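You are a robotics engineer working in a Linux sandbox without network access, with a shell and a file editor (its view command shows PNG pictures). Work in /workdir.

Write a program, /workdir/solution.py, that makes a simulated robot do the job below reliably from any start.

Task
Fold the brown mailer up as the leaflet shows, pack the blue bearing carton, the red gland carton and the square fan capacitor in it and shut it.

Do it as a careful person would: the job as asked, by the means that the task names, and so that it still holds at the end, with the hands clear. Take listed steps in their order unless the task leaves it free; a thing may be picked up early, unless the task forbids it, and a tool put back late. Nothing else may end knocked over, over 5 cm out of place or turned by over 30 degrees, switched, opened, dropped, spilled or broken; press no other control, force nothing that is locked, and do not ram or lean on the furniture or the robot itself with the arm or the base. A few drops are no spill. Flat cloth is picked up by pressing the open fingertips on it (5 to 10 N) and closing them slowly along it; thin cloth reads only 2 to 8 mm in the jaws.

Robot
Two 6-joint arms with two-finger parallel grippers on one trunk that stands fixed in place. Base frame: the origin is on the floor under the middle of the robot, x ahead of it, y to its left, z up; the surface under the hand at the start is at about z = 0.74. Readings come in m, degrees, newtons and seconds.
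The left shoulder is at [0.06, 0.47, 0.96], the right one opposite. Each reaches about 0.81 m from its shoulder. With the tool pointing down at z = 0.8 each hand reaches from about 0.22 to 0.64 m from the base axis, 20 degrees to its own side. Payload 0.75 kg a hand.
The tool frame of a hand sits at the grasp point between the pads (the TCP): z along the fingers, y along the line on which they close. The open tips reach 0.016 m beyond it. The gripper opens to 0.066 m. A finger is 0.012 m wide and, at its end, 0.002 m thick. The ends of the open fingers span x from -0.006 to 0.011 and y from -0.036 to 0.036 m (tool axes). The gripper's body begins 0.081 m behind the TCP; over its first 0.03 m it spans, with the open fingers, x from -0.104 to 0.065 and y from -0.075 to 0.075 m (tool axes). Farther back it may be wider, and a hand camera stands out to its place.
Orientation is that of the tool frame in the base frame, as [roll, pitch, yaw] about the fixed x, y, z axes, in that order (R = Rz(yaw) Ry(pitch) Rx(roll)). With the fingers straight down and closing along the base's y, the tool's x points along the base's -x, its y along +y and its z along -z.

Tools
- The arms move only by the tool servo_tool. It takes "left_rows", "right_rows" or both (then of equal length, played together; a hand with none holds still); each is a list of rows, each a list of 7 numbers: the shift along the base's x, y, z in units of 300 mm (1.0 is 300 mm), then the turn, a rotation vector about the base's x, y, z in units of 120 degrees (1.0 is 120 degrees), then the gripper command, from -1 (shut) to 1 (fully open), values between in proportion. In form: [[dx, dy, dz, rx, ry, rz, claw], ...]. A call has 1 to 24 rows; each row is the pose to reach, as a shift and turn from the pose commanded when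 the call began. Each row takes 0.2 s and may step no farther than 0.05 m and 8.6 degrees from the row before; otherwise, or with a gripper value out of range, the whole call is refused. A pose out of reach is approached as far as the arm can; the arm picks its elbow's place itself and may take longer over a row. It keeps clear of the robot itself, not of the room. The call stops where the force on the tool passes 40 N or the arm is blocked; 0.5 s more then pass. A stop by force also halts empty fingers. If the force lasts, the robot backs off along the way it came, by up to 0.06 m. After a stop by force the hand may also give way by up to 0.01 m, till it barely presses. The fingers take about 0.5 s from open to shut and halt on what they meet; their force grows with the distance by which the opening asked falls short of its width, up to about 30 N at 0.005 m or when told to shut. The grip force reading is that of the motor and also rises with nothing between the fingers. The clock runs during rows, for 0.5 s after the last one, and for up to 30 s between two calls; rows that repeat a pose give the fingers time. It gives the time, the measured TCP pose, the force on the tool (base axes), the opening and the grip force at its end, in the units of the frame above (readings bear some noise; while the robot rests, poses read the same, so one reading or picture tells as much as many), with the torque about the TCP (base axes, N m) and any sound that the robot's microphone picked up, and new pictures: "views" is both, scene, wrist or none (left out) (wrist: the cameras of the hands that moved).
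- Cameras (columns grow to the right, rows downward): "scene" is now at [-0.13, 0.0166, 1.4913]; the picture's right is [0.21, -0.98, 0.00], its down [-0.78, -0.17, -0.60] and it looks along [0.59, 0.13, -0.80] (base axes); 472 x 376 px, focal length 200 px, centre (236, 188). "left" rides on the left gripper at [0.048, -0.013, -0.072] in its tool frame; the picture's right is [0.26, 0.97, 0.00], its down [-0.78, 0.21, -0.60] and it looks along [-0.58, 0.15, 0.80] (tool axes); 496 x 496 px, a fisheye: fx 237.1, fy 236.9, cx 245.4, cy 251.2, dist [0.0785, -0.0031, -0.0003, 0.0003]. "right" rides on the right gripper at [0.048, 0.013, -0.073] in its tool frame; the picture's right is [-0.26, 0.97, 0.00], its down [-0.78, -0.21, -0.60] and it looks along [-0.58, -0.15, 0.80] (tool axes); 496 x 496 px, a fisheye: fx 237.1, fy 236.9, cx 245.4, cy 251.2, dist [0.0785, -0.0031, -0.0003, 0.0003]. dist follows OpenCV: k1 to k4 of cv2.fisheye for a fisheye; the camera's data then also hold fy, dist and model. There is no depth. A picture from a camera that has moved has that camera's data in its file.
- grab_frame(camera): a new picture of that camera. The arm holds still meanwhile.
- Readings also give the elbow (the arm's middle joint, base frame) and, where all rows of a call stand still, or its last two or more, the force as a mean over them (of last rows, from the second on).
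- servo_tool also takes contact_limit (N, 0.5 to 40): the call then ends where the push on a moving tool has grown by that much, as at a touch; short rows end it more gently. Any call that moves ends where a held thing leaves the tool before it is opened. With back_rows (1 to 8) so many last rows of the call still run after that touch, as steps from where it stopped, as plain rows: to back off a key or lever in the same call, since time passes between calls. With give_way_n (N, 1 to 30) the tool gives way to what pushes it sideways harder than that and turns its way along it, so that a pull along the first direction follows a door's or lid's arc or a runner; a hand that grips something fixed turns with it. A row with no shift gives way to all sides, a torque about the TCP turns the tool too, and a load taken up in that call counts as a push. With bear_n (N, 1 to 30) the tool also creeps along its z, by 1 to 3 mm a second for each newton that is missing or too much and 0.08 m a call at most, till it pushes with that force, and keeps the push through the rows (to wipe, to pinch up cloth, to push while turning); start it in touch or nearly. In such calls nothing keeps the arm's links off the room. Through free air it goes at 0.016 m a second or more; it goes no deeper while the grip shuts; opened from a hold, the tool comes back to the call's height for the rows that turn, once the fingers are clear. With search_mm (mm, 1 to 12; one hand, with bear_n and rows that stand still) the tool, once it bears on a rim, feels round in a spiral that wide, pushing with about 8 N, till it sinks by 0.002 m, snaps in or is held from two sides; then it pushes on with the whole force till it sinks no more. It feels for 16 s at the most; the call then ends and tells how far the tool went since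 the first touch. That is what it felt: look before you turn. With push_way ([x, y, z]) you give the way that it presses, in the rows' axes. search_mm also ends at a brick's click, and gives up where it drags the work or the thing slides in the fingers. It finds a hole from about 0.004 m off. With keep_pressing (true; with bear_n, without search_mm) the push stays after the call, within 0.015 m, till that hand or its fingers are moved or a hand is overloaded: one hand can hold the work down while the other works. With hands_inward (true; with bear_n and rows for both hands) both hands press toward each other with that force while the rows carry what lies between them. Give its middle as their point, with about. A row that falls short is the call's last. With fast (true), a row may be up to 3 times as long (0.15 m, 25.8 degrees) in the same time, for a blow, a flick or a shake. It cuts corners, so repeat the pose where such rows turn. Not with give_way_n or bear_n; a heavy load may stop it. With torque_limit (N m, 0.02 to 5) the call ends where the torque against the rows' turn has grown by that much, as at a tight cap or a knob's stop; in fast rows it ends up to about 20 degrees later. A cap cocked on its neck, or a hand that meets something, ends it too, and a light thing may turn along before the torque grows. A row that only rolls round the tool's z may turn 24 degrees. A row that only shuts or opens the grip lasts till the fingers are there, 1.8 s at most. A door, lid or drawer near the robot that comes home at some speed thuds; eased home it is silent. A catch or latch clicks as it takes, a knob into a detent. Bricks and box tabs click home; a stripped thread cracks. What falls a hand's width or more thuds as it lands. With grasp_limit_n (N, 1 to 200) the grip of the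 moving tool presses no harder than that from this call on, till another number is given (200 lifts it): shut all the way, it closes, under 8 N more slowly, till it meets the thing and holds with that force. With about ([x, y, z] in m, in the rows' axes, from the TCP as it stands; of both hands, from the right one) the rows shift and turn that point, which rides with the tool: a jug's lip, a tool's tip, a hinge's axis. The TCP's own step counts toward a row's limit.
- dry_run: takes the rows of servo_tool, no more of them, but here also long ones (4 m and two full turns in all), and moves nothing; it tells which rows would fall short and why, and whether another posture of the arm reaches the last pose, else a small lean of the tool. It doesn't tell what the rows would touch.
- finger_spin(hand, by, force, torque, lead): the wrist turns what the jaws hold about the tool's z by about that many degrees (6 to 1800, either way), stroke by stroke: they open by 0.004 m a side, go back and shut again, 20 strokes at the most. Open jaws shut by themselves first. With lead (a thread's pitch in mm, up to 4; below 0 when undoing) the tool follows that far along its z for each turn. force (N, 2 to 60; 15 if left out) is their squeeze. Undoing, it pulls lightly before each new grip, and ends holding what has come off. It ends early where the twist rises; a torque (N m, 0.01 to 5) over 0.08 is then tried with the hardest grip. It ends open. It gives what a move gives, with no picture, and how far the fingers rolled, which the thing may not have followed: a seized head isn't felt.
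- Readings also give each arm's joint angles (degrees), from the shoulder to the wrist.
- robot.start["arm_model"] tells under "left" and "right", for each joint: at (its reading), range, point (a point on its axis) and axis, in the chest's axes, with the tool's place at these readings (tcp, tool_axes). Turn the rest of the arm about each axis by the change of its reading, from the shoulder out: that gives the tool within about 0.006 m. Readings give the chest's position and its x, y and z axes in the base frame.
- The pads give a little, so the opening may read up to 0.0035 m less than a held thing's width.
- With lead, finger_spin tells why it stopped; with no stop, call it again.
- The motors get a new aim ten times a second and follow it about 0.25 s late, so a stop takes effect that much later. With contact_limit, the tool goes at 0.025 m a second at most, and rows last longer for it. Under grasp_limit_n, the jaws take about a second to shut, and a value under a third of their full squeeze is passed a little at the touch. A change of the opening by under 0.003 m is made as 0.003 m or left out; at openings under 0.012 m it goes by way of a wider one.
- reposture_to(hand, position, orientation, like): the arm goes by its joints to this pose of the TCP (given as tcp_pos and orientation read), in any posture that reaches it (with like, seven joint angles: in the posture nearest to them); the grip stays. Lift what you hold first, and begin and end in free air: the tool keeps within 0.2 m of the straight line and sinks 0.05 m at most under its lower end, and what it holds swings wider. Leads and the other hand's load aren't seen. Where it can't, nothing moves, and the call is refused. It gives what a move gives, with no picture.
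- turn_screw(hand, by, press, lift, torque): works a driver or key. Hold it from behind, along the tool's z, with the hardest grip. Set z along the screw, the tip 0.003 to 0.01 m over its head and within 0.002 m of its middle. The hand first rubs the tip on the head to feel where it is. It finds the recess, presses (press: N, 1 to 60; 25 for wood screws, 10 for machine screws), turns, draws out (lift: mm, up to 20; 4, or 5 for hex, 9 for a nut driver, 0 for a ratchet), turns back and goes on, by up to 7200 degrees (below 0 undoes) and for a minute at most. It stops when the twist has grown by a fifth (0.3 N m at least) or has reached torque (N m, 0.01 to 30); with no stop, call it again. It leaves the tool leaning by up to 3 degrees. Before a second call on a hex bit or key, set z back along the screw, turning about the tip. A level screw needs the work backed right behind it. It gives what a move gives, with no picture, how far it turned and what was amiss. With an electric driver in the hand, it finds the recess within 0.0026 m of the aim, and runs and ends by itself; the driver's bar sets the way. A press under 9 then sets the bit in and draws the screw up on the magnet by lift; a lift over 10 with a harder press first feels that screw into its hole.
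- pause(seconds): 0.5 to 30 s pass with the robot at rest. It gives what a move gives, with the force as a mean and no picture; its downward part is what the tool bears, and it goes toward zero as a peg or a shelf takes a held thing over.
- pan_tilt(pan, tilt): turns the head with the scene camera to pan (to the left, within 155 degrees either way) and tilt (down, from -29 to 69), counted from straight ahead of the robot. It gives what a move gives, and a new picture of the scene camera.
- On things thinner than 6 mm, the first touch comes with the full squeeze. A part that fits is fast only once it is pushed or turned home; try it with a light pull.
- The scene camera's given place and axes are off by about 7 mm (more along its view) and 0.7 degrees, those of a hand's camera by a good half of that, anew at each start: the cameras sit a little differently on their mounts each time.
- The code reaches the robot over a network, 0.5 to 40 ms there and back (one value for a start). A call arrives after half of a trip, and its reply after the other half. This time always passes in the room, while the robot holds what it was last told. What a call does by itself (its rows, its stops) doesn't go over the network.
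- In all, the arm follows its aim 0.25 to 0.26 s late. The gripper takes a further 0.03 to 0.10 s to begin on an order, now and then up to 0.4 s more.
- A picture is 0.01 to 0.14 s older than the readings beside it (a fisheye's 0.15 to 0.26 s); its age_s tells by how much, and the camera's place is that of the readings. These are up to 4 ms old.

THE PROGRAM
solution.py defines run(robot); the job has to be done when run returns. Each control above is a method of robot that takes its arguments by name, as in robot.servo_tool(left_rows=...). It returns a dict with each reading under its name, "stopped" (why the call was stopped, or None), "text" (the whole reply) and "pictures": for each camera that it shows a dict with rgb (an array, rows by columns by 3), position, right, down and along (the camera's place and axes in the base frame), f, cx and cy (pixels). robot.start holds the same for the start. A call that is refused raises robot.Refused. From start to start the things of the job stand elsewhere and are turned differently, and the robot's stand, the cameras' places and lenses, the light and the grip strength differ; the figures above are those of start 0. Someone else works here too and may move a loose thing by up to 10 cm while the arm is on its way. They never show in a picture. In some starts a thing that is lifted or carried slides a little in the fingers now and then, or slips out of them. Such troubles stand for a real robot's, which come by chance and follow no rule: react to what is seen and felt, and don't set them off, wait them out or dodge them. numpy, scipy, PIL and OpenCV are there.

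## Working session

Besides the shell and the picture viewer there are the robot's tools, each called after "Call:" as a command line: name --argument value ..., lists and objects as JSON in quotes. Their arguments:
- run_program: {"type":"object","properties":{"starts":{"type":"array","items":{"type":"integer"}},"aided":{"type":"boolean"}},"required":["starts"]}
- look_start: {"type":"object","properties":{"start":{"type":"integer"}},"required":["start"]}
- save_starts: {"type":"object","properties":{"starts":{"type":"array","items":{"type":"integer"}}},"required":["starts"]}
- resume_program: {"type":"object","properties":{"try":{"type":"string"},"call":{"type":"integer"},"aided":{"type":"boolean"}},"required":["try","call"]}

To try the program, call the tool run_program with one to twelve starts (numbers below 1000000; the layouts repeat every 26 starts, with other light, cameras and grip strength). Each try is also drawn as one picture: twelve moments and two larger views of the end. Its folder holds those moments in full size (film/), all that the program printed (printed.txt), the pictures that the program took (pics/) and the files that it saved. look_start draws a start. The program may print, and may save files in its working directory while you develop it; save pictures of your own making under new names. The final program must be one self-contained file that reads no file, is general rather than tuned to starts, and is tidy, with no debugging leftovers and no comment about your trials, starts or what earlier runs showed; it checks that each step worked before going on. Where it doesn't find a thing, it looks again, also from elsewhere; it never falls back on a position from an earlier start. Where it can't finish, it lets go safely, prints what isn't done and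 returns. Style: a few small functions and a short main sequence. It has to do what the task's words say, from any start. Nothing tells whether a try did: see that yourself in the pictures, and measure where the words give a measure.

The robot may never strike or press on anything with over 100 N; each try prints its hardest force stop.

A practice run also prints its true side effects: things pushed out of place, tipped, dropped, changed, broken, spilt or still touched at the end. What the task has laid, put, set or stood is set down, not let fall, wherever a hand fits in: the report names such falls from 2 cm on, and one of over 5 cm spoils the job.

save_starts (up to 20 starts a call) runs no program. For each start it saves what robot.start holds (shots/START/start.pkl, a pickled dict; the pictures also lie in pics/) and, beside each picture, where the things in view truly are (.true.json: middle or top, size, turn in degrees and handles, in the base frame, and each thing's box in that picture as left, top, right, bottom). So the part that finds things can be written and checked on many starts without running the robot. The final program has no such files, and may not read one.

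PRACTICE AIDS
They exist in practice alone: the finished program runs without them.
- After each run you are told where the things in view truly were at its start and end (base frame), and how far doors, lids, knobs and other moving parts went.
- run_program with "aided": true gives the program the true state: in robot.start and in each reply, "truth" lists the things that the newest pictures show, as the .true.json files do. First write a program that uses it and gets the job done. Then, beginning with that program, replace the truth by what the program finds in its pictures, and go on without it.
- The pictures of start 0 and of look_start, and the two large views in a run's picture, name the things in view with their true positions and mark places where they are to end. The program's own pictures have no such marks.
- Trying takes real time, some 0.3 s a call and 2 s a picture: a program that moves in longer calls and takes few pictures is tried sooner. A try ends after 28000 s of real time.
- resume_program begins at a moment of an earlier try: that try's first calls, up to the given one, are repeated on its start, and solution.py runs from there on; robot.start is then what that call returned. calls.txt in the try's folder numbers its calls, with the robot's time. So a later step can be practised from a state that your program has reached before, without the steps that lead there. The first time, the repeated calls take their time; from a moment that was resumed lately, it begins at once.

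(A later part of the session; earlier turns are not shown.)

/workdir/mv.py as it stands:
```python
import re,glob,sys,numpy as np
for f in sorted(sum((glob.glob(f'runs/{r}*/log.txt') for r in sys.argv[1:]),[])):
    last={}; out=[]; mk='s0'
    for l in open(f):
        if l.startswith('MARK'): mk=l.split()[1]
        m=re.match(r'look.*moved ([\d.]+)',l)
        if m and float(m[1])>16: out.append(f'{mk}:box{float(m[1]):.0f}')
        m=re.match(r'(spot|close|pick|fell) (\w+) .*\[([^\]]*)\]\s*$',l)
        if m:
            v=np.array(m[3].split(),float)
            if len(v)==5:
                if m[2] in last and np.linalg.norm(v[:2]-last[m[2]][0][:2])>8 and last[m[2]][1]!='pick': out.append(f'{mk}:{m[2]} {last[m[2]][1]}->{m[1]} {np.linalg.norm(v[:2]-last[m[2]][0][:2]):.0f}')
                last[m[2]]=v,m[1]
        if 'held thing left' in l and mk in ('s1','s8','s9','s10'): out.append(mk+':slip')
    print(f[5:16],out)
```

Call:
run_program --starts '[20,21,22,23,24,25]' --aided true

```text
start 20: the program ran to its end; ended at 1229 s after 839 calls; force stops 0; side effects: none; picture: runs/063_start20/film.png
truly, at the start (base frame, m): brown mailer middle [0.343, 0.167, 0.741], turned -88.0 degrees; blue bearing carton middle [0.515, 0.432, 0.748], turned 52.0 degrees; brown mailer inside top [0.347, 0.167, 0.743], turned -88.0 degrees; red gland carton middle [0.44, 0.436, 0.749], turned 166.0 degrees; square fan capacitor middle [0.355, -0.321, 0.748], turned 63.0 degrees; brown mailer right inner wall middle [0.35, -0.032, 0.741], turned to 0.0 degrees (shut 90.0, open 0.0); brown mailer right wall top middle [0.349, 0.002, 0.741], turned to 0.0 degrees (shut 90.0, open 0.0); brown mailer right outer wall middle [0.348, 0.037, 0.741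], turned to -0.0 degrees (shut 90.0, open 0.0); brown mailer right back ear middle [0.434, 0.05, 0.741], turned to 0.0 degrees (shut 90.0, open 0.0); brown mailer right front ear middle [0.261, 0.044, 0.741], turned to -0.0 degrees (shut 90.0, open 0.0); brown mailer left inner wall middle [0.336, 0.366, 0.741], turned to 0.0 degrees (shut 90.0, open 0.0); brown mailer left wall top middle [0.337, 0.332, 0.741], turned to 0.0 degrees (shut 90.0, open 0.0); brown mailer left outer wall middle [0.339, 0.297, 0.741], turned to -0.0 degrees (shut 90.0, open 0.0); brown mailer left front ear middle [0.252, 0.284, 0.741], turned to -0.0 degrees (shut 90.0, open 0.0); brown mailer right lid wing middle [0.522, 0.063, 0.741], turned to 0.0 degrees (shut 90.0, open 0.0); brown mailer left back ear middle [0.426, 0.29, 0.741], turned to 0.0 degrees (shut 90.0, open 0.0)
truly, at the end (base frame, m): blue motor stator middle [0.438, -0.69, 0.765], turned -90.0 degrees; drive end shield middle [0.365, -0.78, 0.779], turned -90.0 degrees; brown mailer left wall top middle [0.413, 0.102, 0.805], turned to 85.5 degrees (shut 90.0, open 0.0); brown mailer right wall top middle [0.406, -0.088, 0.805], turned to 86.5 degrees (shut 90.0, open 0.0); brown mailer left outer wall middle [0.413, 0.106, 0.773], turned to 89.6 degrees (shut 90.0, open 0.0); brown mailer left lid wing middle [0.413, 0.095, 0.779], turned to 89.0 degrees (shut 90.0, open 0.0); brown mailer right outer wall middle [0.406, -0.091, 0.773], turned to 89.6 degrees (shut 90.0, open 0.0); brown mailer right inner wall middle [0.406, -0.084, 0.774], turned to 92.8 degrees (shut 90.0, open 0.0)
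truly, parts that move: brown mailer right inner wall turns from 90 (shut) to 0 (open) degrees: 0 at the start, 0 to 110.8 on the way, 92.8 at the end; brown mailer right wall top turns from 90 (shut) to 0 (open) degrees: 0 at the start, -0.3 to 99.5 on the way, 86.5 at the end; brown mailer right outer wall turns from 90 (shut) to 0 (open) degrees: -0 at the start, -0.3 to 90.4 on the way, 89.6 at the end; brown mailer right back ear turns from 90 (shut) to 0 (open) degrees: 0 at the start, -34.5 to 170.2 on the way, 89.5 at the end; brown mailer right front ear turns from 90 (shut) to 0 (open) degrees: -0 at the start, -76.1 to 172 on the way, 89.5 at the end; brown mailer left inner wall turns from 90 (shut) to 0 (open) degrees: 0 at the start, 0 to 110.8 on the way, 93.9 at the end; brown mailer left wall top turns from 90 (shut) to 0 (open) degrees: 0 at the start, -0.1 to 99 on the way, 85.5 at the end; brown mailer left outer wall turns from 90 (shut) to 0 (open) degrees: -0 at the start, -0.1 to 90.5 on the way, 89.6 at the end

start 21: the program ran to its end; ended at 1369 s after 950 calls; force stops 0; side effects: none; picture: runs/063_start21/film.png
truly, at the start (base frame, m): brown mailer middle [0.423, 0.192, 0.741], turned -66.0 degrees; blue bearing carton middle [0.458, 0.404, 0.748], turned -55.0 degrees; brown mailer inside top [0.427, 0.194, 0.743], turned -66.0 degrees; red gland carton middle [0.311, 0.487, 0.749], turned 20.0 degrees; square fan capacitor middle [0.506, -0.108, 0.748], turned 58.0 degrees; brown mailer right front ear middle [0.392, 0.047, 0.741], turned to -0.0 degrees (shut 90.0, open 0.0); brown mailer front wall middle [0.343, 0.157, 0.741], turned to 0.0 degrees (shut 90.0, open 0.0); brown mailer right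 outer wall middle [0.475, 0.073, 0.741], turned to -0.0 degrees (shut 90.0, open 0.0); brown mailer right wall top middle [0.489, 0.041, 0.741], turned to 0.0 degrees (shut 90.0, open 0.0); brown mailer right inner wall middle [0.503, 0.01, 0.741], turned to 0.0 degrees (shut 90.0, open 0.0); brown mailer left front ear middle [0.295, 0.267, 0.741], turned to -0.0 degrees (shut 90.0, open 0.0); brown mailer left inner wall middle [0.343, 0.374, 0.741], turned to 0.0 degrees (shut 90.0, open 0.0); brown mailer left wall top middle [0.357, 0.343, 0.741], turned to 0.0 degrees (shut 90.0, open 0.0); brown mailer left outer wall middle [0.371, 0.311, 0.741], turned to -0.0 degrees (shut 90.0, open 0.0); brown mailer left back ear middle [0.454, 0.337, 0.741], turned to 0.0 degrees (shut 90.0, open 0.0); brown mailer right back ear middle [0.551, 0.117, 0.741], turned to 0.0 degrees (shut 90.0, open 0.0)
truly, at the end (base frame, m): blue motor stator middle [0.388, -0.69, 0.765], turned -90.0 degrees; drive end shield middle [0.315, -0.78, 0.779], turned -90.0 degrees; brown mailer left wall top middle [0.406, 0.108, 0.804], turned to 92.7 degrees (shut 90.0, open 0.0); brown mailer left outer wall middle [0.407, 0.111, 0.773], turned to 89.6 degrees (shut 90.0, open 0.0); brown mailer right wall top middle [0.403, -0.083, 0.805], turned to 86.8 degrees (shut 90.0, open 0.0); brown mailer left lid wing middle [0.407, 0.1, 0.779], turned to 89.0 degrees (shut 90.0, open 0.0); brown mailer right outer wall middle [0.403, -0.086, 0.773], turned to 89.6 degrees (shut 90.0, open 0.0); brown mailer right inner wall middle [0.404, -0.079, 0.774], turned to 92.5 degrees (shut 90.0, open 0.0); little yellow capacitor middle [0.495, -0.81, 0.762], turned -90.0 degrees
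truly, parts that move: brown mailer right front ear turns from 90 (shut) to 0 (open) degrees: -0 at the start, -75.9 to 172 on the way, 89.5 at the end; brown mailer front wall turns from 90 (shut) to 0 (open) degrees: 0 at the start, -0.2 to 161.6 on the way, 89.3 at the end; brown mailer right outer wall turns from 90 (shut) to 0 (open) degrees: -0 at the start, -0.3 to 90.4 on the way, 89.6 at the end; brown mailer right wall top turns from 90 (shut) to 0 (open) degrees: 0 at the start, -0.3 to 99.5 on the way, 86.8 at the end; brown mailer right inner wall turns from 90 (shut) to 0 (open) degrees: 0 at the start, 0 to 111 on the way, 92.5 at the end; brown mailer left front ear turns from 90 (shut) to 0 (open) degrees: -0 at the start, -75.5 to 169.6 on the way, 89.5 at the end; brown mailer left inner wall turns from 90 (shut) to 0 (open) degrees: 0 at the start, 0 to 109.4 on the way, 86.7 at the end; brown mailer left wall top turns from 90 (shut) to 0 (open) degrees: 0 at the start, -0.4 to 98 on the way, 92.7 at the end

start 22: the program ran to its end; ended at 1380 s after 965 calls; force stops 0; side effects: none; picture: runs/063_start22/film.png
truly, at the start (base frame, m): brown mailer middle [0.375, 0.1, 0.741], turned -65.0 degrees; blue bearing carton middle [0.43, 0.307, 0.748], turned 164.0 degrees; brown mailer inside top [0.379, 0.101, 0.743], turned -65.0 degrees; red gland carton middle [0.518, 0.362, 0.749], turned -30.0 degrees; square fan capacitor middle [0.42, -0.347, 0.748], turned -22.0 degrees; brown mailer right front ear middle [0.347, -0.046, 0.741], turned to -0.0 degrees (shut 90.0, open 0.0); brown mailer right outer wall middle [0.43, -0.018, 0.741], turned to -0.0 degrees (shut 90.0, open 0.0); brown mailer right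 wall top middle [0.444, -0.05, 0.741], turned to 0.0 degrees (shut 90.0, open 0.0); brown mailer right inner wall middle [0.459, -0.081, 0.741], turned to 0.0 degrees (shut 90.0, open 0.0); brown mailer left back ear middle [0.404, 0.245, 0.741], turned to 0.0 degrees (shut 90.0, open 0.0); brown mailer front wall middle [0.296, 0.063, 0.741], turned to 0.0 degrees (shut 90.0, open 0.0); brown mailer left outer wall middle [0.321, 0.218, 0.741], turned to -0.0 degrees (shut 90.0, open 0.0); brown mailer left wall top middle [0.306, 0.249, 0.741], turned to 0.0 degrees (shut 90.0, open 0.0); brown mailer left lid wing middle [0.488, 0.273, 0.741], turned to 0.0 degrees (shut 90.0, open 0.0); brown mailer left inner wall middle [0.292, 0.281, 0.741], turned to 0.0 degrees (shut 90.0, open 0.0); brown mailer right back ear middle [0.504, 0.027, 0.741], turned to 0.0 degrees (shut 90.0, open 0.0)
truly, at the end (base frame, m): brown mailer left wall top middle [0.417, 0.107, 0.804], turned to 91.2 degrees (shut 90.0, open 0.0); blue motor stator middle [0.438, -0.79, 0.765], turned -90.0 degrees; brown mailer left outer wall middle [0.417, 0.111, 0.773], turned to 89.6 degrees (shut 90.0, open 0.0); brown mailer left inner wall middle [0.417, 0.104, 0.773], turned to 88.2 degrees (shut 90.0, open 0.0); brown mailer right wall top middle [0.416, -0.083, 0.804], turned to 93.9 degrees (shut 90.0, open 0.0); brown mailer left lid wing middle [0.418, 0.1, 0.779], turned to 89.0 degrees (shut 90.0, open 0.0); brown mailer right outer wall middle [0.416, -0.086, 0.773], turned to 89.6 degrees (shut 90.0, open 0.0); brown mailer right inner wall middle [0.416, -0.079, 0.773], turned to 85.4 degrees (shut 90.0, open 0.0)
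truly, parts that move: brown mailer right front ear turns from 90 (shut) to 0 (open) degrees: -0 at the start, -75.5 to 172 on the way, 89.5 at the end; brown mailer right outer wall turns from 90 (shut) to 0 (open) degrees: -0 at the start, -0.2 to 90.4 on the way, 89.6 at the end; brown mailer right wall top turns from 90 (shut) to 0 (open) degrees: 0 at the start, 0 to 99.4 on the way, 93.9 at the end; brown mailer right inner wall turns from 90 (shut) to 0 (open) degrees: 0 at the start, 0 to 106.6 on the way, 85.4 at the end; brown mailer left back ear turns from 90 (shut) to 0 (open) degrees: 0 at the start, -33.2 to 169.8 on the way, 89.5 at the end; brown mailer front wall turns from 90 (shut) to 0 (open) degrees: 0 at the start, -0.2 to 161.2 on the way, 89.2 at the end; brown mailer left outer wall turns from 90 (shut) to 0 (open) degrees: -0 at the start, -0.2 to 90.5 on the way, 89.6 at the end; brown mailer left wall top turns from 90 (shut) to 0 (open) degrees: 0 at the start, -0.5 to 98.8 on the way, 91.2 at the end

start 23: the program ran to its end; ended at 1221 s after 822 calls; force stops 0; side effects: none; picture: runs/063_start23/film.png
truly, at the start (base frame, m): brown mailer middle [0.271, -0.032, 0.741], turned -71.0 degrees; blue bearing carton middle [0.464, 0.179, 0.748], turned 84.0 degrees; brown mailer inside top [0.275, -0.03, 0.743], turned -71.0 degrees; red gland carton middle [0.238, 0.244, 0.749], turned -76.0 degrees; square fan capacitor middle [0.253, -0.364, 0.748], turned -37.0 degrees; brown mailer left lid wing middle [0.401, 0.129, 0.741], turned to 0.0 degrees (shut 90.0, open 0.0); brown mailer left back ear middle [0.315, 0.11, 0.741], turned to 0.0 degrees (shut 90.0, open 0.0); brown mailer lid middle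 [0.436, 0.024, 0.741], turned to -0.0 degrees (shut 90.0, open 0.0); brown mailer back wall middle [0.354, -0.003, 0.741], turned to -0.0 degrees (shut 90.0, open 0.0); brown mailer tuck flap middle [0.514, 0.051, 0.741], turned to -0.0 degrees (shut 90.0, open 0.0); brown mailer left outer wall middle [0.229, 0.092, 0.741], turned to -0.0 degrees (shut 90.0, open 0.0); brown mailer left wall top middle [0.218, 0.125, 0.741], turned to 0.0 degrees (shut 90.0, open 0.0); brown mailer left inner wall middle [0.207, 0.157, 0.741], turned to 0.0 degrees (shut 90.0, open 0.0); brown mailer right outer wall middle [0.312, -0.155, 0.741], turned to -0.0 degrees (shut 90.0, open 0.0); brown mailer right wall top middle [0.324, -0.188, 0.741], turned to 0.0 degrees (shut 90.0, open 0.0); brown mailer right inner wall middle [0.335, -0.22, 0.741], turned to 0.0 degrees (shut 90.0, open 0.0)
truly, at the end (base frame, m): brown mailer left wall top middle [0.42, 0.103, 0.805], turned to 89.8 degrees (shut 90.0, open 0.0); brown mailer left outer wall middle [0.42, 0.107, 0.773], turned to 89.6 degrees (shut 90.0, open 0.0); brown mailer right wall top middle [0.415, -0.087, 0.805], turned to 89.5 degrees (shut 90.0, open 0.0); brown mailer left lid wing middle [0.421, 0.095, 0.779], turned to 89.0 degrees (shut 90.0, open 0.0); brown mailer right outer wall middle [0.414, -0.09, 0.773], turned to 89.6 degrees (shut 90.0, open 0.0); brown mailer right inner wall middle [0.415, -0.083, 0.774], turned to 89.9 degrees (shut 90.0, open 0.0); blue motor stator middle [0.338, -0.84, 0.765], turned -90.0 degrees
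truly, parts that move: brown mailer left lid wing turns from 90 (shut) to 0 (open) degrees: 0 at the start, -1.1 to 95.5 on the way, 89 at the end; brown mailer left back ear turns from 90 (shut) to 0 (open) degrees: 0 at the start, -34 to 168.6 on the way, 89.5 at the end; brown mailer lid turns from 90 (shut) to 0 (open) degrees: -0 at the start, -1.3 to 91.3 on the way, 91.3 at the end; brown mailer back wall turns from 90 (shut) to 0 (open) degrees: -0 at the start, -0.2 to 149.8 on the way, 91.1 at the end; brown mailer tuck flap turns from 90 (shut) to 0 (open) degrees: -0 at the start, -0 to 125.2 on the way, 88.3 at the end; brown mailer left outer wall turns from 90 (shut) to 0 (open) degrees: -0 at the start, -0.3 to 90.6 on the way, 89.6 at the end; brown mailer left wall top turns from 90 (shut) to 0 (open) degrees: 0 at the start, 0 to 98.2 on the way, 89.8 at the end; brown mailer left inner wall turns from 90 (shut) to 0 (open) degrees: 0 at the start, 0 to 107.8 on the way, 89.6 at the end

start 24: the program ran to its end; ended at 1359 s after 930 calls; force stops 0; side effects: none; picture: runs/063_start24/film.png
truly, at the start (base frame, m): brown mailer middle [0.313, -0.127, 0.741], turned -118.0 degrees; blue bearing carton middle [0.569, 0.15, 0.748], turned 62.0 degrees; brown mailer inside top [0.316, -0.129, 0.743], turned -118.0 degrees; red gland carton middle [0.495, 0.129, 0.749], turned -82.0 degrees; square fan capacitor middle [0.354, -0.366, 0.748], turned 117.0 degrees; brown mailer right lid wing middle [0.417, -0.306, 0.741], turned to 0.0 degrees (shut 90.0, open 0.0); brown mailer lid middle [0.467, -0.208, 0.741], turned to -0.0 degrees (shut 90.0, open 0.0); brown mailer right back ear middle [0.334, -0.274,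 0.741], turned to 0.0 degrees (shut 90.0, open 0.0); brown mailer back wall middle [0.391, -0.168, 0.741], turned to -0.0 degrees (shut 90.0, open 0.0); brown mailer left wall top middle [0.389, 0.019, 0.741], turned to 0.0 degrees (shut 90.0, open 0.0); brown mailer tuck flap middle [0.541, -0.247, 0.741], turned to -0.0 degrees (shut 90.0, open 0.0); brown mailer left inner wall middle [0.405, 0.049, 0.741], turned to 0.0 degrees (shut 90.0, open 0.0); brown mailer left front ear middle [0.292, 0.019, 0.741], turned to -0.0 degrees (shut 90.0, open 0.0); brown mailer left outer wall middle [0.373, -0.012, 0.741], turned to -0.0 degrees (shut 90.0, open 0.0); brown mailer right outer wall middle [0.253, -0.243, 0.741], turned to -0.0 degrees (shut 90.0, open 0.0); brown mailer right wall top middle [0.236, -0.273, 0.741], turned to 0.0 degrees (shut 90.0, open 0.0)
truly, at the end (base frame, m): brown mailer left wall top middle [0.409, 0.104, 0.805], turned to 90.3 degrees (shut 90.0, open 0.0); brown mailer left outer wall middle [0.409, 0.108, 0.773], turned to 89.6 degrees (shut 90.0, open 0.0); brown mailer right wall top middle [0.407, -0.086, 0.804], turned to 92.1 degrees (shut 90.0, open 0.0); brown mailer left lid wing middle [0.41, 0.096, 0.779], turned to 89.0 degrees (shut 90.0, open 0.0); brown mailer right outer wall middle [0.407, -0.089, 0.773], turned to 89.6 degrees (shut 90.0, open 0.0); brown mailer right inner wall middle [0.407, -0.082, 0.773], turned to 87.3 degrees (shut 90.0, open 0.0)
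truly, parts that move: brown mailer right lid wing turns from 90 (shut) to 0 (open) degrees: 0 at the start, -8.6 to 94.7 on the way, 89 at the end; brown mailer lid turns from 90 (shut) to 0 (open) degrees: -0 at the start, -1.3 to 91.3 on the way, 91.3 at the end; brown mailer right back ear turns from 90 (shut) to 0 (open) degrees: 0 at the start, -34 to 169.4 on the way, 89.5 at the end; brown mailer back wall turns from 90 (shut) to 0 (open) degrees: -0 at the start, -0.2 to 149.1 on the way, 91.1 at the end; brown mailer left wall top turns from 90 (shut) to 0 (open) degrees: 0 at the start, 0 to 98.3 on the way, 90.3 at the end; brown mailer tuck flap turns from 90 (shut) to 0 (open) degrees: -0 at the start, -0 to 125.3 on the way, 88.3 at the end; brown mailer left inner wall turns from 90 (shut) to 0 (open) degrees: 0 at the start, 0 to 110.3 on the way, 89.1 at the end; brown mailer left front ear turns from 90 (shut) to 0 (open) degrees: -0 at the start, -76.6 to 172 on the way, 89.5 at the end

start 25: the program ran to its end; ended at 1299 s after 879 calls; force stops 0; side effects: none; picture: runs/063_start25/film.png
truly, at the start (base frame, m): brown mailer middle [0.243, 0.058, 0.741], turned -94.0 degrees; blue bearing carton middle [0.4, 0.296, 0.748], turned 110.0 degrees; brown mailer inside top [0.247, 0.058, 0.743], turned -94.0 degrees; red gland carton middle [0.571, 0.367, 0.749], turned 108.0 degrees; square fan capacitor middle [0.488, -0.165, 0.748], turned -101.0 degrees; brown mailer right back ear middle [0.321, -0.068, 0.741], turned to 0.0 degrees (shut 90.0, open 0.0); brown mailer right outer wall middle [0.234, -0.072, 0.741], turned to -0.0 degrees (shut 90.0, open 0.0); brown mailer right wall top middle [0.231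, -0.107, 0.741], turned to 0.0 degrees (shut 90.0, open 0.0); brown mailer back wall middle [0.331, 0.052, 0.741], turned to -0.0 degrees (shut 90.0, open 0.0); brown mailer right inner wall middle [0.229, -0.141, 0.741], turned to 0.0 degrees (shut 90.0, open 0.0); brown mailer right lid wing middle [0.409, -0.064, 0.741], turned to 0.0 degrees (shut 90.0, open 0.0); brown mailer right front ear middle [0.148, -0.056, 0.741], turned to -0.0 degrees (shut 90.0, open 0.0); brown mailer left inner wall middle [0.256, 0.257, 0.741], turned to 0.0 degrees (shut 90.0, open 0.0); brown mailer lid middle [0.417, 0.046, 0.741], turned to -0.0 degrees (shut 90.0, open 0.0); brown mailer front wall middle [0.155, 0.064, 0.741], turned to -0.0 degrees (shut 90.0, open 0.0); brown mailer left wall top middle [0.254, 0.222, 0.741], turned to 0.0 degrees (shut 90.0, open 0.0)
truly, at the end (base frame, m): blue motor stator middle [0.338, -0.74, 0.765], turned -90.0 degrees; brown mailer left wall top middle [0.417, 0.102, 0.804], turned to 93.6 degrees (shut 90.0, open 0.0); brown mailer right wall top middle [0.411, -0.088, 0.805], turned to 85.4 degrees (shut 90.0, open 0.0); brown mailer left outer wall middle [0.417, 0.105, 0.773], turned to 89.6 degrees (shut 90.0, open 0.0); brown mailer left lid wing middle [0.418, 0.094, 0.779], turned to 89.0 degrees (shut 90.0, open 0.0); brown mailer right outer wall middle [0.411, -0.092, 0.773], turned to 89.6 degrees (shut 90.0, open 0.0); brown mailer right inner wall middle [0.411, -0.084, 0.774], turned to 93.9 degrees (shut 90.0, open 0.0); drive end shield middle [0.265, -0.83, 0.779], turned -90.0 degrees
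truly, parts that move: brown mailer right back ear turns from 90 (shut) to 0 (open) degrees: 0 at the start, -34.6 to 172 on the way, 89.5 at the end; brown mailer right outer wall turns from 90 (shut) to 0 (open) degrees: -0 at the start, -0.3 to 90.5 on the way, 89.6 at the end; brown mailer right wall top turns from 90 (shut) to 0 (open) degrees: 0 at the start, -0.2 to 98.9 on the way, 85.4 at the end; brown mailer back wall turns from 90 (shut) to 0 (open) degrees: -0 at the start, -0.3 to 102.4 on the way, 91.2 at the end; brown mailer right inner wall turns from 90 (shut) to 0 (open) degrees: 0 at the start, 0 to 104.3 on the way, 93.9 at the end; brown mailer right lid wing turns from 90 (shut) to 0 (open) degrees: 0 at the start, -1.4 to 93.5 on the way, 89 at the end; brown mailer right front ear turns from 90 (shut) to 0 (open) degrees: -0 at the start, -76.7 to 172 on the way, 89.5 at the end; brown mailer left inner wall turns from 90 (shut) to 0 (open) degrees: 0 at the start, 0 to 106 on the way, 85.8 at the end
```

```bash
cd /workdir; W=230 ./lg 063_start25 'MARK s3 ' 'MARK s6' | cut -c1-230; python3 mv.py 063; grep -h "^pressed" runs/063*/log.txt | cut -c1-120; grep -h MARK runs/063*/log.txt | awk '{printf "%s ", $4; if ($2=="s14") print ""}'
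```

```text
== runs/063_start25/log.txt
MARK s3 call 168 t 202.6
look l n 113 moved 1.5 [313.8   9.1  -0.8] err [ 2.8  3.1 -0.8] 
shut 61.4 [79.5 86.8  3.5] [ 78.2 148.1   1.2]
tipped 58.4 [79.7 86.   4.7] [ 78.  136.9  33.4] [-0.7, 13.3, 22.7]
look l n 419 moved 4.7 [314.    4.8  -0.6] err [ 2.   0.8 -0.6] LbackE=13/13.4
look r n 101 moved 1.8 [312.9   5.8  -0.3] err [ 0.9  1.8 -0.3] 
shut 63.4 [80.8 84.6  2.9] [ 79.8 147.9   0.4]
tipped 59.4 [79.1 85.3  3.9] [ 78.  137.3  32.6] [2.2, -10.1, 19.4]
look r n 225 moved 2.5 [313.8   7.4  -0.7] err [ 2.8  1.4 -0.7] RbackE=11/13.5
look l r n 510 moved 0.4 [314.    7.1  -0.6] err [ 3.   1.1 -0.6] LbackE=13/13.4 RbackE=13/13.5
pinch 2.6 2.0
over L [ 25.1 101.6  27.1] 3.3 R [  22.  -102.9   26.3] 3.3 ([0.31, 0.005, 0.742], -1.0, 1) RbackE=-34.6 LbackE=-33.6 Linner=12.8 Rinner=15.5
look l r n 556 moved 11.2 [303.6   7.6  -1.2] err [ 1.6  0.6 -0.2] back=75/?
free L [ 61.7 168.   83. ] 26.1 R [  62.9 -163.    80.6] 26.1 ([0.302, 0.007, 0.741], -1.0, 0) RbackE=-6.0 LbackE=-4.6 Rinner=15.5 Linner=12.8
look l r n 90 moved 1.0 [303.9   8.5  -1.2] err [ 1.9  1.5 -0.2] 
look l r n 182 moved 6.9 [384.6  -0.6  -1. ] err [3.6 2.4 0. ] 
MARK s4 call 297 t 400.3
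look l n 126 moved 0.9 [384.3  -0.9  -1.3] err [ 3.3  2.1 -0.3] 
shut 62.0 [-80.4  84.5   3.5] [-79.4 146.4   1.9]
tipped 58.7 [-79.9  83.9   4.4] [-79.2 134.3  34.5] [-6.2, 15.2, 21.1]
look l n 308 moved 1.8 [385.2  -0.2  -0.8] err [ 2.2  3.8 -0.8] LfrontE=19/14.5
look r n 37 moved 5.3 [381.2  -3.3  -0.6] err [-1.8  0.7 -0.6] back=75/69.9 LfrontE=19/14.5
shut 63.4 [-78.9  84.1   2.8] [-79.3 147.4   0.7]
tipped 60.1 [-79.2  84.3   3.6] [-79.6 136.3  33.8] [-3.8, -16.3, 20.1]
look r n 210 moved 5.7 [385.5  -7.1  -0.6] err [ 2.5 -2.1 -0.6] LfrontE=19/14.5 RfrontE=17/14.3
look l r n 334 moved 3.2 [385.7  -4.   -0.7] err [ 2.7  1.  -0.7] LfrontE=14/14.5 RfrontE=15/14.3
pinch 8.6 11.6
over L [-21.8  98.6  32.8] 2.6 R [ -18.3 -107.9   24.1] 5.9 ([0.386, -0.023, 0.742], -3.0, 0) LfrontE=-36.7 RfrontE=-46.8 Linner=12.8 RbackE=-6.0 Rinner=15.4 LbackE=-3.8 front=150.8 back=68.5
look l r n 227 moved 17.2 [394.6 -17.8  -0.1] err [ 2.6  1.2 -0.1] LbackE=-8/-3.8 RfrontE=-8/-15.4 front=81/?
free L [-59.2 172.   91. ] 26.1 R [ -58.4 -145.6   92.6] 26.4 ([0.392, -0.019, 0.741], 0.0, 0) RfrontE=-15.4 LfrontE=-9.5 Linner=12.8 Rinner=15.4 RbackE=-6.0 LbackE=-3.8
look l r n 192 moved 0.6 [395.1 -17.6  -0.1] err [ 3.1  1.4 -0.1] LbackE=-8/-3.8 RfrontE=-8/-15.4 front=80/?
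pinch 2.0 2.0
   F 569.1 r[-14. -14.  21.]
over L [-11.9  97.8  20.5] 2.3 R [-11.9 -95.1  23. ] 2.6 ([0.397, -0.017, 0.741], 1.0, 0) RfrontE=-76.7 LfrontE=-76.4 LbackE=-3.9 RbackE=-6.0 Rinner=15.4 Linner=12.8 front=161.7
look l r n 174 moved 5.2 [399.2 -15.3  -0.5] err [ 2.2  1.7 -0.5] LbackE=-8/-3.9 LfrontE=-32/-24.4 RfrontE=-32/-23.1 front=90/?
free L [-54.8 152.1  93. ] 26.1 R [ -52.6 -159.5   89.2] 26.1 ([0.397, -0.017, 0.741], 0.0, 0) LfrontE=-24.4 RfrontE=-23.1 Rinner=15.4 Linner=12.8 RbackE=-6.0 LbackE=-3.9
MARK s5 call 444 t 649.3
look l r n 529 moved 1.6 [399.7 -16.7  -0.4] err [ 2.7  0.3 -0.4] LbackE=-8/-3.9 back=69/? LfrontE=-32/-24.4 RfrontE=-32/-23.1
pinch 2.3
look l r n 386 moved 4.1 [398.5 -20.4  -0.6] err [ 2.5 -1.4 -0.6] LfrontE=-32/-24.5 RfrontE=-32/-23.1
swept L [43.9 59.2 41.1] 0.0 R [ 58.3 -84.3  46.6] 2.3 ([0.395, -0.02, 0.741], 0.0, 0) LbackE=168.5 RbackE=-3.7 back=86.9 LfrontE=-24.6
pinch L [-53.9  60.4  25.1] 7.6 R [ 58.2 -85.5  46.9] 2.3 ([0.395, -0.021, 0.742], 0.0, 0) LfrontE=172.0 RbackE=-3.7 front=92.1 LbackE=86.6 back=87.6
look l r n 404 moved 0.5 [398.6 -20.1  -0.8] err [ 2.6 -0.1 -0.8] LbackE=97/? RfrontE=-32/-23.3
ears L [-59.8 199.9 131.1] 49.8 R [ 58.1 -85.4  46.9] 2.3 ([0.396, -0.02, 0.741], 0.0, 0) RbackE=-5.1 back=87.7 Rinner=15.4 RfrontE=-23.3 Linner=12.8 front=87.9
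near L [-12.4 113.5  60.2] 45.5 R [ 58.6 -86.4  46.9] 2.3 ([0.395, -0.023, 0.741], 1.0, 0) Ltop=1.5 RbackE=-3.8 Louter=89.2 Linner=15.3 back=87.3
   !! 721.8 [' 6 (left hand): the held thing left the tool']
pinch 18.2
shut L [-8.4 89.7 39.2] 18.2 R [ 57.8 -86.   46.7] 2.3 ([0.393, -0.023, 0.741], 1.0, 0) Ltop=98.1 Linner=62.9 Louter=89.1 RbackE=-2.7 back=87.3 front=87.9
rock9 L [-8.  93.8 40. ] 10.9 R [ 57.2 -85.5  46.7] 2.3 ([0.393, -0.022, 0.741], 1.0, 0) Ltop=70.0 Linner=105.6 Louter=89.6 RbackE=-3.1 back=87.3 front=87.9
rock-7 L [-6.1 95.7 39.2] 9.6 R [ 57.2 -85.6  46.7] 2.3 ([0.394, -0.021, 0.741], 0.0, 0) Ltop=74.1 Linner=106.0 Louter=90.4 RbackE=-4.2 back=87.1
   !! 737.5 ['heard: click, click']
rock9 L [-10.2  97.2  33.8] 10.9 R [ 54.4 -83.1  46.9] 2.3 ([0.391, -0.019, 0.742], 0.0, 0) Linner=99.8 Ltop=80.5 Louter=89.7 RbackE=-4.4 back=87.3 front=87.8
rock-7 L [-8.5 97.2 34.5] 9.6 R [ 55.3 -83.8  46.7] 2.3 ([0.392, -0.019, 0.742], 0.0, 0) Linner=99.8 Ltop=80.6 Louter=90.4 RbackE=-4.6 back=87.7
MARK s6 call 514 t 743.4
063_start20 ['s1:box19', 's4:box17', 's12:box25']
063_start21 ['s1:box82', 's1:box66', 's1:box51', 's1:box29', 's9:slip']
063_start22 ['s1:box35', 's1:box24', 's4:box18', 's12:box16']
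063_start23 ['s12:box27']
063_start24 ['s1:box52', 's1:box31', 's1:box23', 's1:box16']
063_start25 ['s4:box17', 's12:box25']
pressed L [62.4 20.1 50. ] 0.0 R [-41.   18.5  66.4] 61.7 box=([0.409, 0.007, 0.741], -2.0, 0) back=91.2 lid=91.2 tuck=8
pressed L [62.6 19.9 49.8] 0.0 R [-40.   19.8  68.1] 61.9 box=([0.406, 0.014, 0.741], -1.0, 0) lid=91.3 back=91.1 tuck=8
pressed L [62.5 20.  50.2] 0.0 R [-40.   19.5  67.6] 61.9 box=([0.406, 0.014, 0.741], -1.0, 0) lid=91.3 back=91.1 tuck=8
pressed L [61.9 19.8 46.3] 0.0 R [-41.2  18.9  66.3] 61.9 box=([0.416, 0.012, 0.741], 0.0, 0) back=91.2 lid=91.2 tuck=88
pressed L [63.1 21.3 49.5] 0.0 R [-39.1  18.7  66.8] 61.9 box=([0.417, 0.008, 0.741], -2.0, 0) back=91.1 lid=91.3 tuck=8
pressed L [62.3 19.2 49.5] 0.0 R [-41.8  17.5  66.5] 61.7 box=([0.408, 0.009, 0.741], -1.0, 0) back=91.2 lid=91.3 tuck=8
pressed L [62.2 20.4 47.1] 0.0 R [-41.   17.   66.6] 61.7 box=([0.414, 0.007, 0.741], -2.0, 0) back=91.2 lid=91.2 tuck=8
25 143 188 295 431 499 556 587 627 666 702 715 754 838 
25 173 214 346 497 563 624 656 697 756 791 807 853 949 
25 192 257 372 521 598 660 692 734 775 815 832 871 964 
25 127 175 291 430 491 548 577 610 647 683 697 731 821 
25 193 237 365 518 583 650 677 708 750 787 800 838 929 
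25 120 168 297 444 514 574 605 650 690 726 739 783 878 
```

```bash
cd /workdir && W=160 ./lg 063_start21 'MARK s1 ' 'MARK s2' | grep -v "^spot\|^close\|^pick\|^down\|^grip";  W=160 ./lg 063_start24 'MARK s1 ' 'MARK s2' | grep "^look"; W=160 ./lg 063_start22 'MARK s1 ' 'MARK s2' | grep "^look"
```

```text
== runs/063_start21/log.txt
MARK s1 call 25 t 28.3
look n 0 moved 0.0 [428.4 192.1  23.4] err [ 5.4  0.1 -0.6] 
   F 118.6 r[21. 19. -7.]
look l r n 235 moved 1.6 [428.3 193.5  23.3] err [ 4.3  1.5 -0.7] 
look l r n 403 moved 81.5 [402.7  15.4  33.2] err [ 5.7 -0.6 -0.8] 
look l r n 279 moved 2.0 [401.4  16.1  32.9] err [ 4.4  0.1 -1.1] 
look l r n 439 moved 66.3 [410.1  -6.7  20.4] err [ 5.1 -0.7 -0.6] 
look l r n 234 moved 0.9 [409.6  -6.9  20.1] err [ 4.6 -0.9 -0.9] 
look l r n 553 moved 51.1 [405.3  -6.6  13.4] err [ 4.3 -0.6 -0.6] 
look l r n 246 moved 0.7 [405.1  -7.1  13.3] err [ 4.1 -1.1 -0.7] 
look l r n 550 moved 29.0 [392.4  -0.6   7.7] err [ 5.4 -0.6 -0.3] 
adjust [  0.    0.2  -0.4   0.9  -1.2  -1.7  -1.7  -0.5   0.9   2.7  -0.5  -1.8 391.4  -3.2   7.6] [0.6 1.6 0.5 2.2 1.1 1.7 3.  2.1 1.2 1.2 1.3 0.8]
MARK s2 call 173 t 200.2
look n 0 moved 0.0 [ 323.3 -126.8  -27.6] err [10.3  0.2  0.4] 
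look l r n 335 moved 1.4 [ 323.8 -125.7  -27.5] err [10.8  1.3  0.5] 
look l r n 497 moved 51.5 [353.5  -9.7 -20.5] err [9.5 0.3 0.5] 
look l r n 346 moved 1.6 [354.1  -8.5 -20.3] err [10.1  1.5  0.7] 
look l r n 566 moved 31.3 [351.5   2.8  -9.7] err [10.5  0.8  0.3] 
look l r n 335 moved 1.7 [351.4   4.3  -9.6] err [10.4  2.3  0.4] 
look l r n 597 moved 22.7 [347.6   0.9  -6.7] err [10.6  0.9  0.3] 
look l r n 329 moved 1.3 [347.7   2.1  -6.7] err [10.7  2.1  0.3] 
look l r n 585 moved 16.2 [344.1   0.9  -4.7] err [10.1 -0.1  0.3] 
look n 0 moved 0.0 [378.4  97.7  24. ] err [ 3.4 -2.3 -1. ] 
look l r n 406 moved 1.3 [378.5  96.7  24.2] err [ 2.5 -3.3 -0.8] 
look l r n 607 moved 35.1 [407.    2.7  11.9] err [ 2.  -3.3 -1.1] 
look l r n 375 moved 0.2 [407.1   2.6  12. ] err [ 2.1 -3.4 -1. ] 
look l r n 662 moved 23.6 [404.3  -0.4   6.2] err [ 1.3 -2.4 -0.8] 
look l r n 385 moved 0.8 [404.3  -1.1   6.2] err [ 1.3 -3.1 -0.8] 
look l r n 640 moved 13.9 [398.4  -0.7   3.7] err [ 1.4 -2.7 -0.3] 
```

```bash
cd /workdir && (python3 -m black --version; python3 -m yapf --version; python3 -m autopep8 --version; python3 -m pycodestyle --version) 2>&1 | cut -c1-80; awk 'length>120 {print FILENAME":"FNR": "length}' lib.py job.py | tr '\n' ' '; grep -h "^pinch\|^down\|^corner" runs/063_start2[0-2]/log.txt | cut -c1-100 | tail -8; grep -h "^down L" runs/06[23]*/log.txt | cut -c1-200
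```

```text
lib.py:110: 122 lib.py:155: 137 lib.py:160: 133 lib.py:170: 148 lib.py:175: 129 lib.py:195: 146 lib.py:197: 141 lib.py:213: 129 lib.py:275: 134 lib.py:277: 142 lib.py:280: 149 lib.py:287: 130 lib.py:293: 164 lib.py:306: 130 lib.py:308: 123 lib.py:309: 132 lib.py:310: 143 lib.py:319: 141 lib.py:331: 121 lib.py:332: 121 lib.py:363: 135 lib.py:398: 145 lib.py:441: 155 lib.py:445: 152 lib.py:454: 181 lib.py:468: 130 lib.py:482: 134 lib.py:487: 174 lib.py:514: 142 lib.py:525: 125 lib.py:548: 121 lib.py:558: 152 lib.py:568: 136 lib.py:570: 122 lib.py:592: 147 lib.py:598: 122 lib.py:618: 121 job.py:24: 122 job.py:28: 140 job.py:117: 131 job.py:134: 131 job.py:135: 130 job.py:157: 149 job.py:196: 143 job.py:277: 128 job.py:293: 155 job.py:306: 134 job.py:308: 121 job.py:315: 170 job.py:331: 133 job.py:361: 139 job.py:417: 130 job.py:427: 167 job.py:469: 121 job.py:544: 141 job.py:563: 123 job.py:592: 122 job.py:612: 150 job.py:623: 124 job.py:640: 136 job.py:658: 125 job.py:684: 138 job.py:686: 125 pinch 18.2
down [ 1.1 -0.8  6. ]
down [ 0.4 -0.9  6.3]
down [-0.8  0.8  5.2]
pinch 1.7
pinch 1.7 1.7
down L [-20.9  81.6  81.3] 3.4 R [-20.2 -84.5  81.3] 3.6 box=([0.425, 0.01, 0.741], 0.0, 0) Rwing=93
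corner L [-23.3  84.1  82.7] 1.7 R [-29.8  22.  130.7] 55.4 box=([0.421, 0.012, 0.742], -3.0, 0) Lwi
down L [-18.7  84.1  78.5] 3.8 R [-19.3 -84.4  78.2] 3.8 box=([0.424, 0.004, 0.741], -1.0, 0) Lwing=94.8 Rwing=93.8 Ltop=86.1 Rtop=90.6 LfrontE=89.5 RfrontE=89.5 Linner=93.2 Rinner=88.8 Louter=89.6 Ro
down L [-18.9  84.   78.8] 4.0 R [-18.5 -81.5  80.9] 3.7 box=([0.425, 0.006, 0.741], 0.0, 0) Lwing=94.6 Rwing=95.6 Ltop=93.8 Rtop=93.9 LfrontE=89.5 RfrontE=89.5 Linner=85.5 Louter=89.6 Rinner=85.4 Rou
down L [-20.9  83.1  78.1] 3.6 R [-18.7 -85.7  76.8] 4.0 box=([0.422, 0.01, 0.741], 1.0, 0) Rwing=94.9 Lwing=93.9 Rtop=87.7 Ltop=86.3 RfrontE=89.5 LfrontE=89.5 Rinner=91.6 Linner=93.0 Router=89.6 Lout
down L [-20.4  85.   77.6] 3.7 R [-19.2 -84.9  80. ] 3.5 box=([0.419, 0.006, 0.741], 1.0, 0) Rwing=95.0 Lwing=94.2 Ltop=88.3 Rtop=88.4 LfrontE=89.5 RfrontE=89.5 Linner=91.1 Rinner=91.0 Louter=89.6 Rou
down L [-19.5  85.3  76.7] 4.3 R [-18.9 -83.4  81. ] 4.1 box=([0.419, 0.008, 0.741], 2.0, 0) Lwing=93.6 Rwing=97.6 Ltop=93.6 Rtop=90.6 LfrontE=89.5 RfrontE=89.5 Linner=85.8 Louter=89.6 Rinner=88.8 Rou
down L [-19.3  85.1  77.9] 4.5 R [-19.2 -82.3  79.3] 4.1 box=([0.422, 0.009, 0.741], 2.0, 0) Lwing=94.7 Rwing=98.0 Ltop=85.4 Rtop=86.5 LfrontE=89.5 RfrontE=89.5 Linner=93.9 Louter=89.6 Rinner=92.8 Rou
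down L [-20.5  83.8  77.8] 4.0 R [-19.  -83.5  80.9] 3.4 box=([0.422, 0.009, 0.741], 2.0, 0) Lwing=92.9 Rwing=95.3 Ltop=92.9 Rtop=86.8 LfrontE=89.5 RfrontE=89.5 Linner=86.4 Louter=89.6 Rinner=92.5 Rou
down L [-20.9  81.6  81.3] 3.4 R [-20.2 -84.5  81.3] 3.6 box=([0.425, 0.01, 0.741], 0.0, 0) Rwing=93.1 Lwing=93.5 Rtop=94.3 Ltop=91.4 LfrontE=89.5 RfrontE=89.5 Linner=87.9 Rinner=85.1 Louter=89.6 Rout
down L [-18.3  82.7  80.5] 4.0 R [-18.3 -83.3  81. ] 3.7 box=([0.427, 0.007, 0.741], 0.0, 0) Lwing=95.5 Rwing=95.5 Ltop=90.0 Rtop=89.6 LfrontE=89.5 RfrontE=89.5 Linner=89.4 Rinner=89.8 Louter=89.6 Rou
down L [-21.6  83.3  78.7] 3.5 R [-19.  -83.9  79.5] 3.7 box=([0.417, 0.007, 0.741], 0.0, 0) Rwing=94.7 Lwing=93.6 Rtop=92.2 Ltop=90.5 LfrontE=89.5 RfrontE=89.5 Rinner=87.1 Linner=88.9 Router=89.6 Lou
down L [-18.5  82.1  77.9] 3.6 R [-22.8 -84.8  77.1] 3.6 box=([0.422, 0.006, 0.741], -1.0, 0) Rwing=92.6 Lwing=95.1 Rtop=85.3 Ltop=93.8 RfrontE=89.5 LfrontE=89.5 Rinner=94.0 Linner=85.5 Router=89.6 Lo
```

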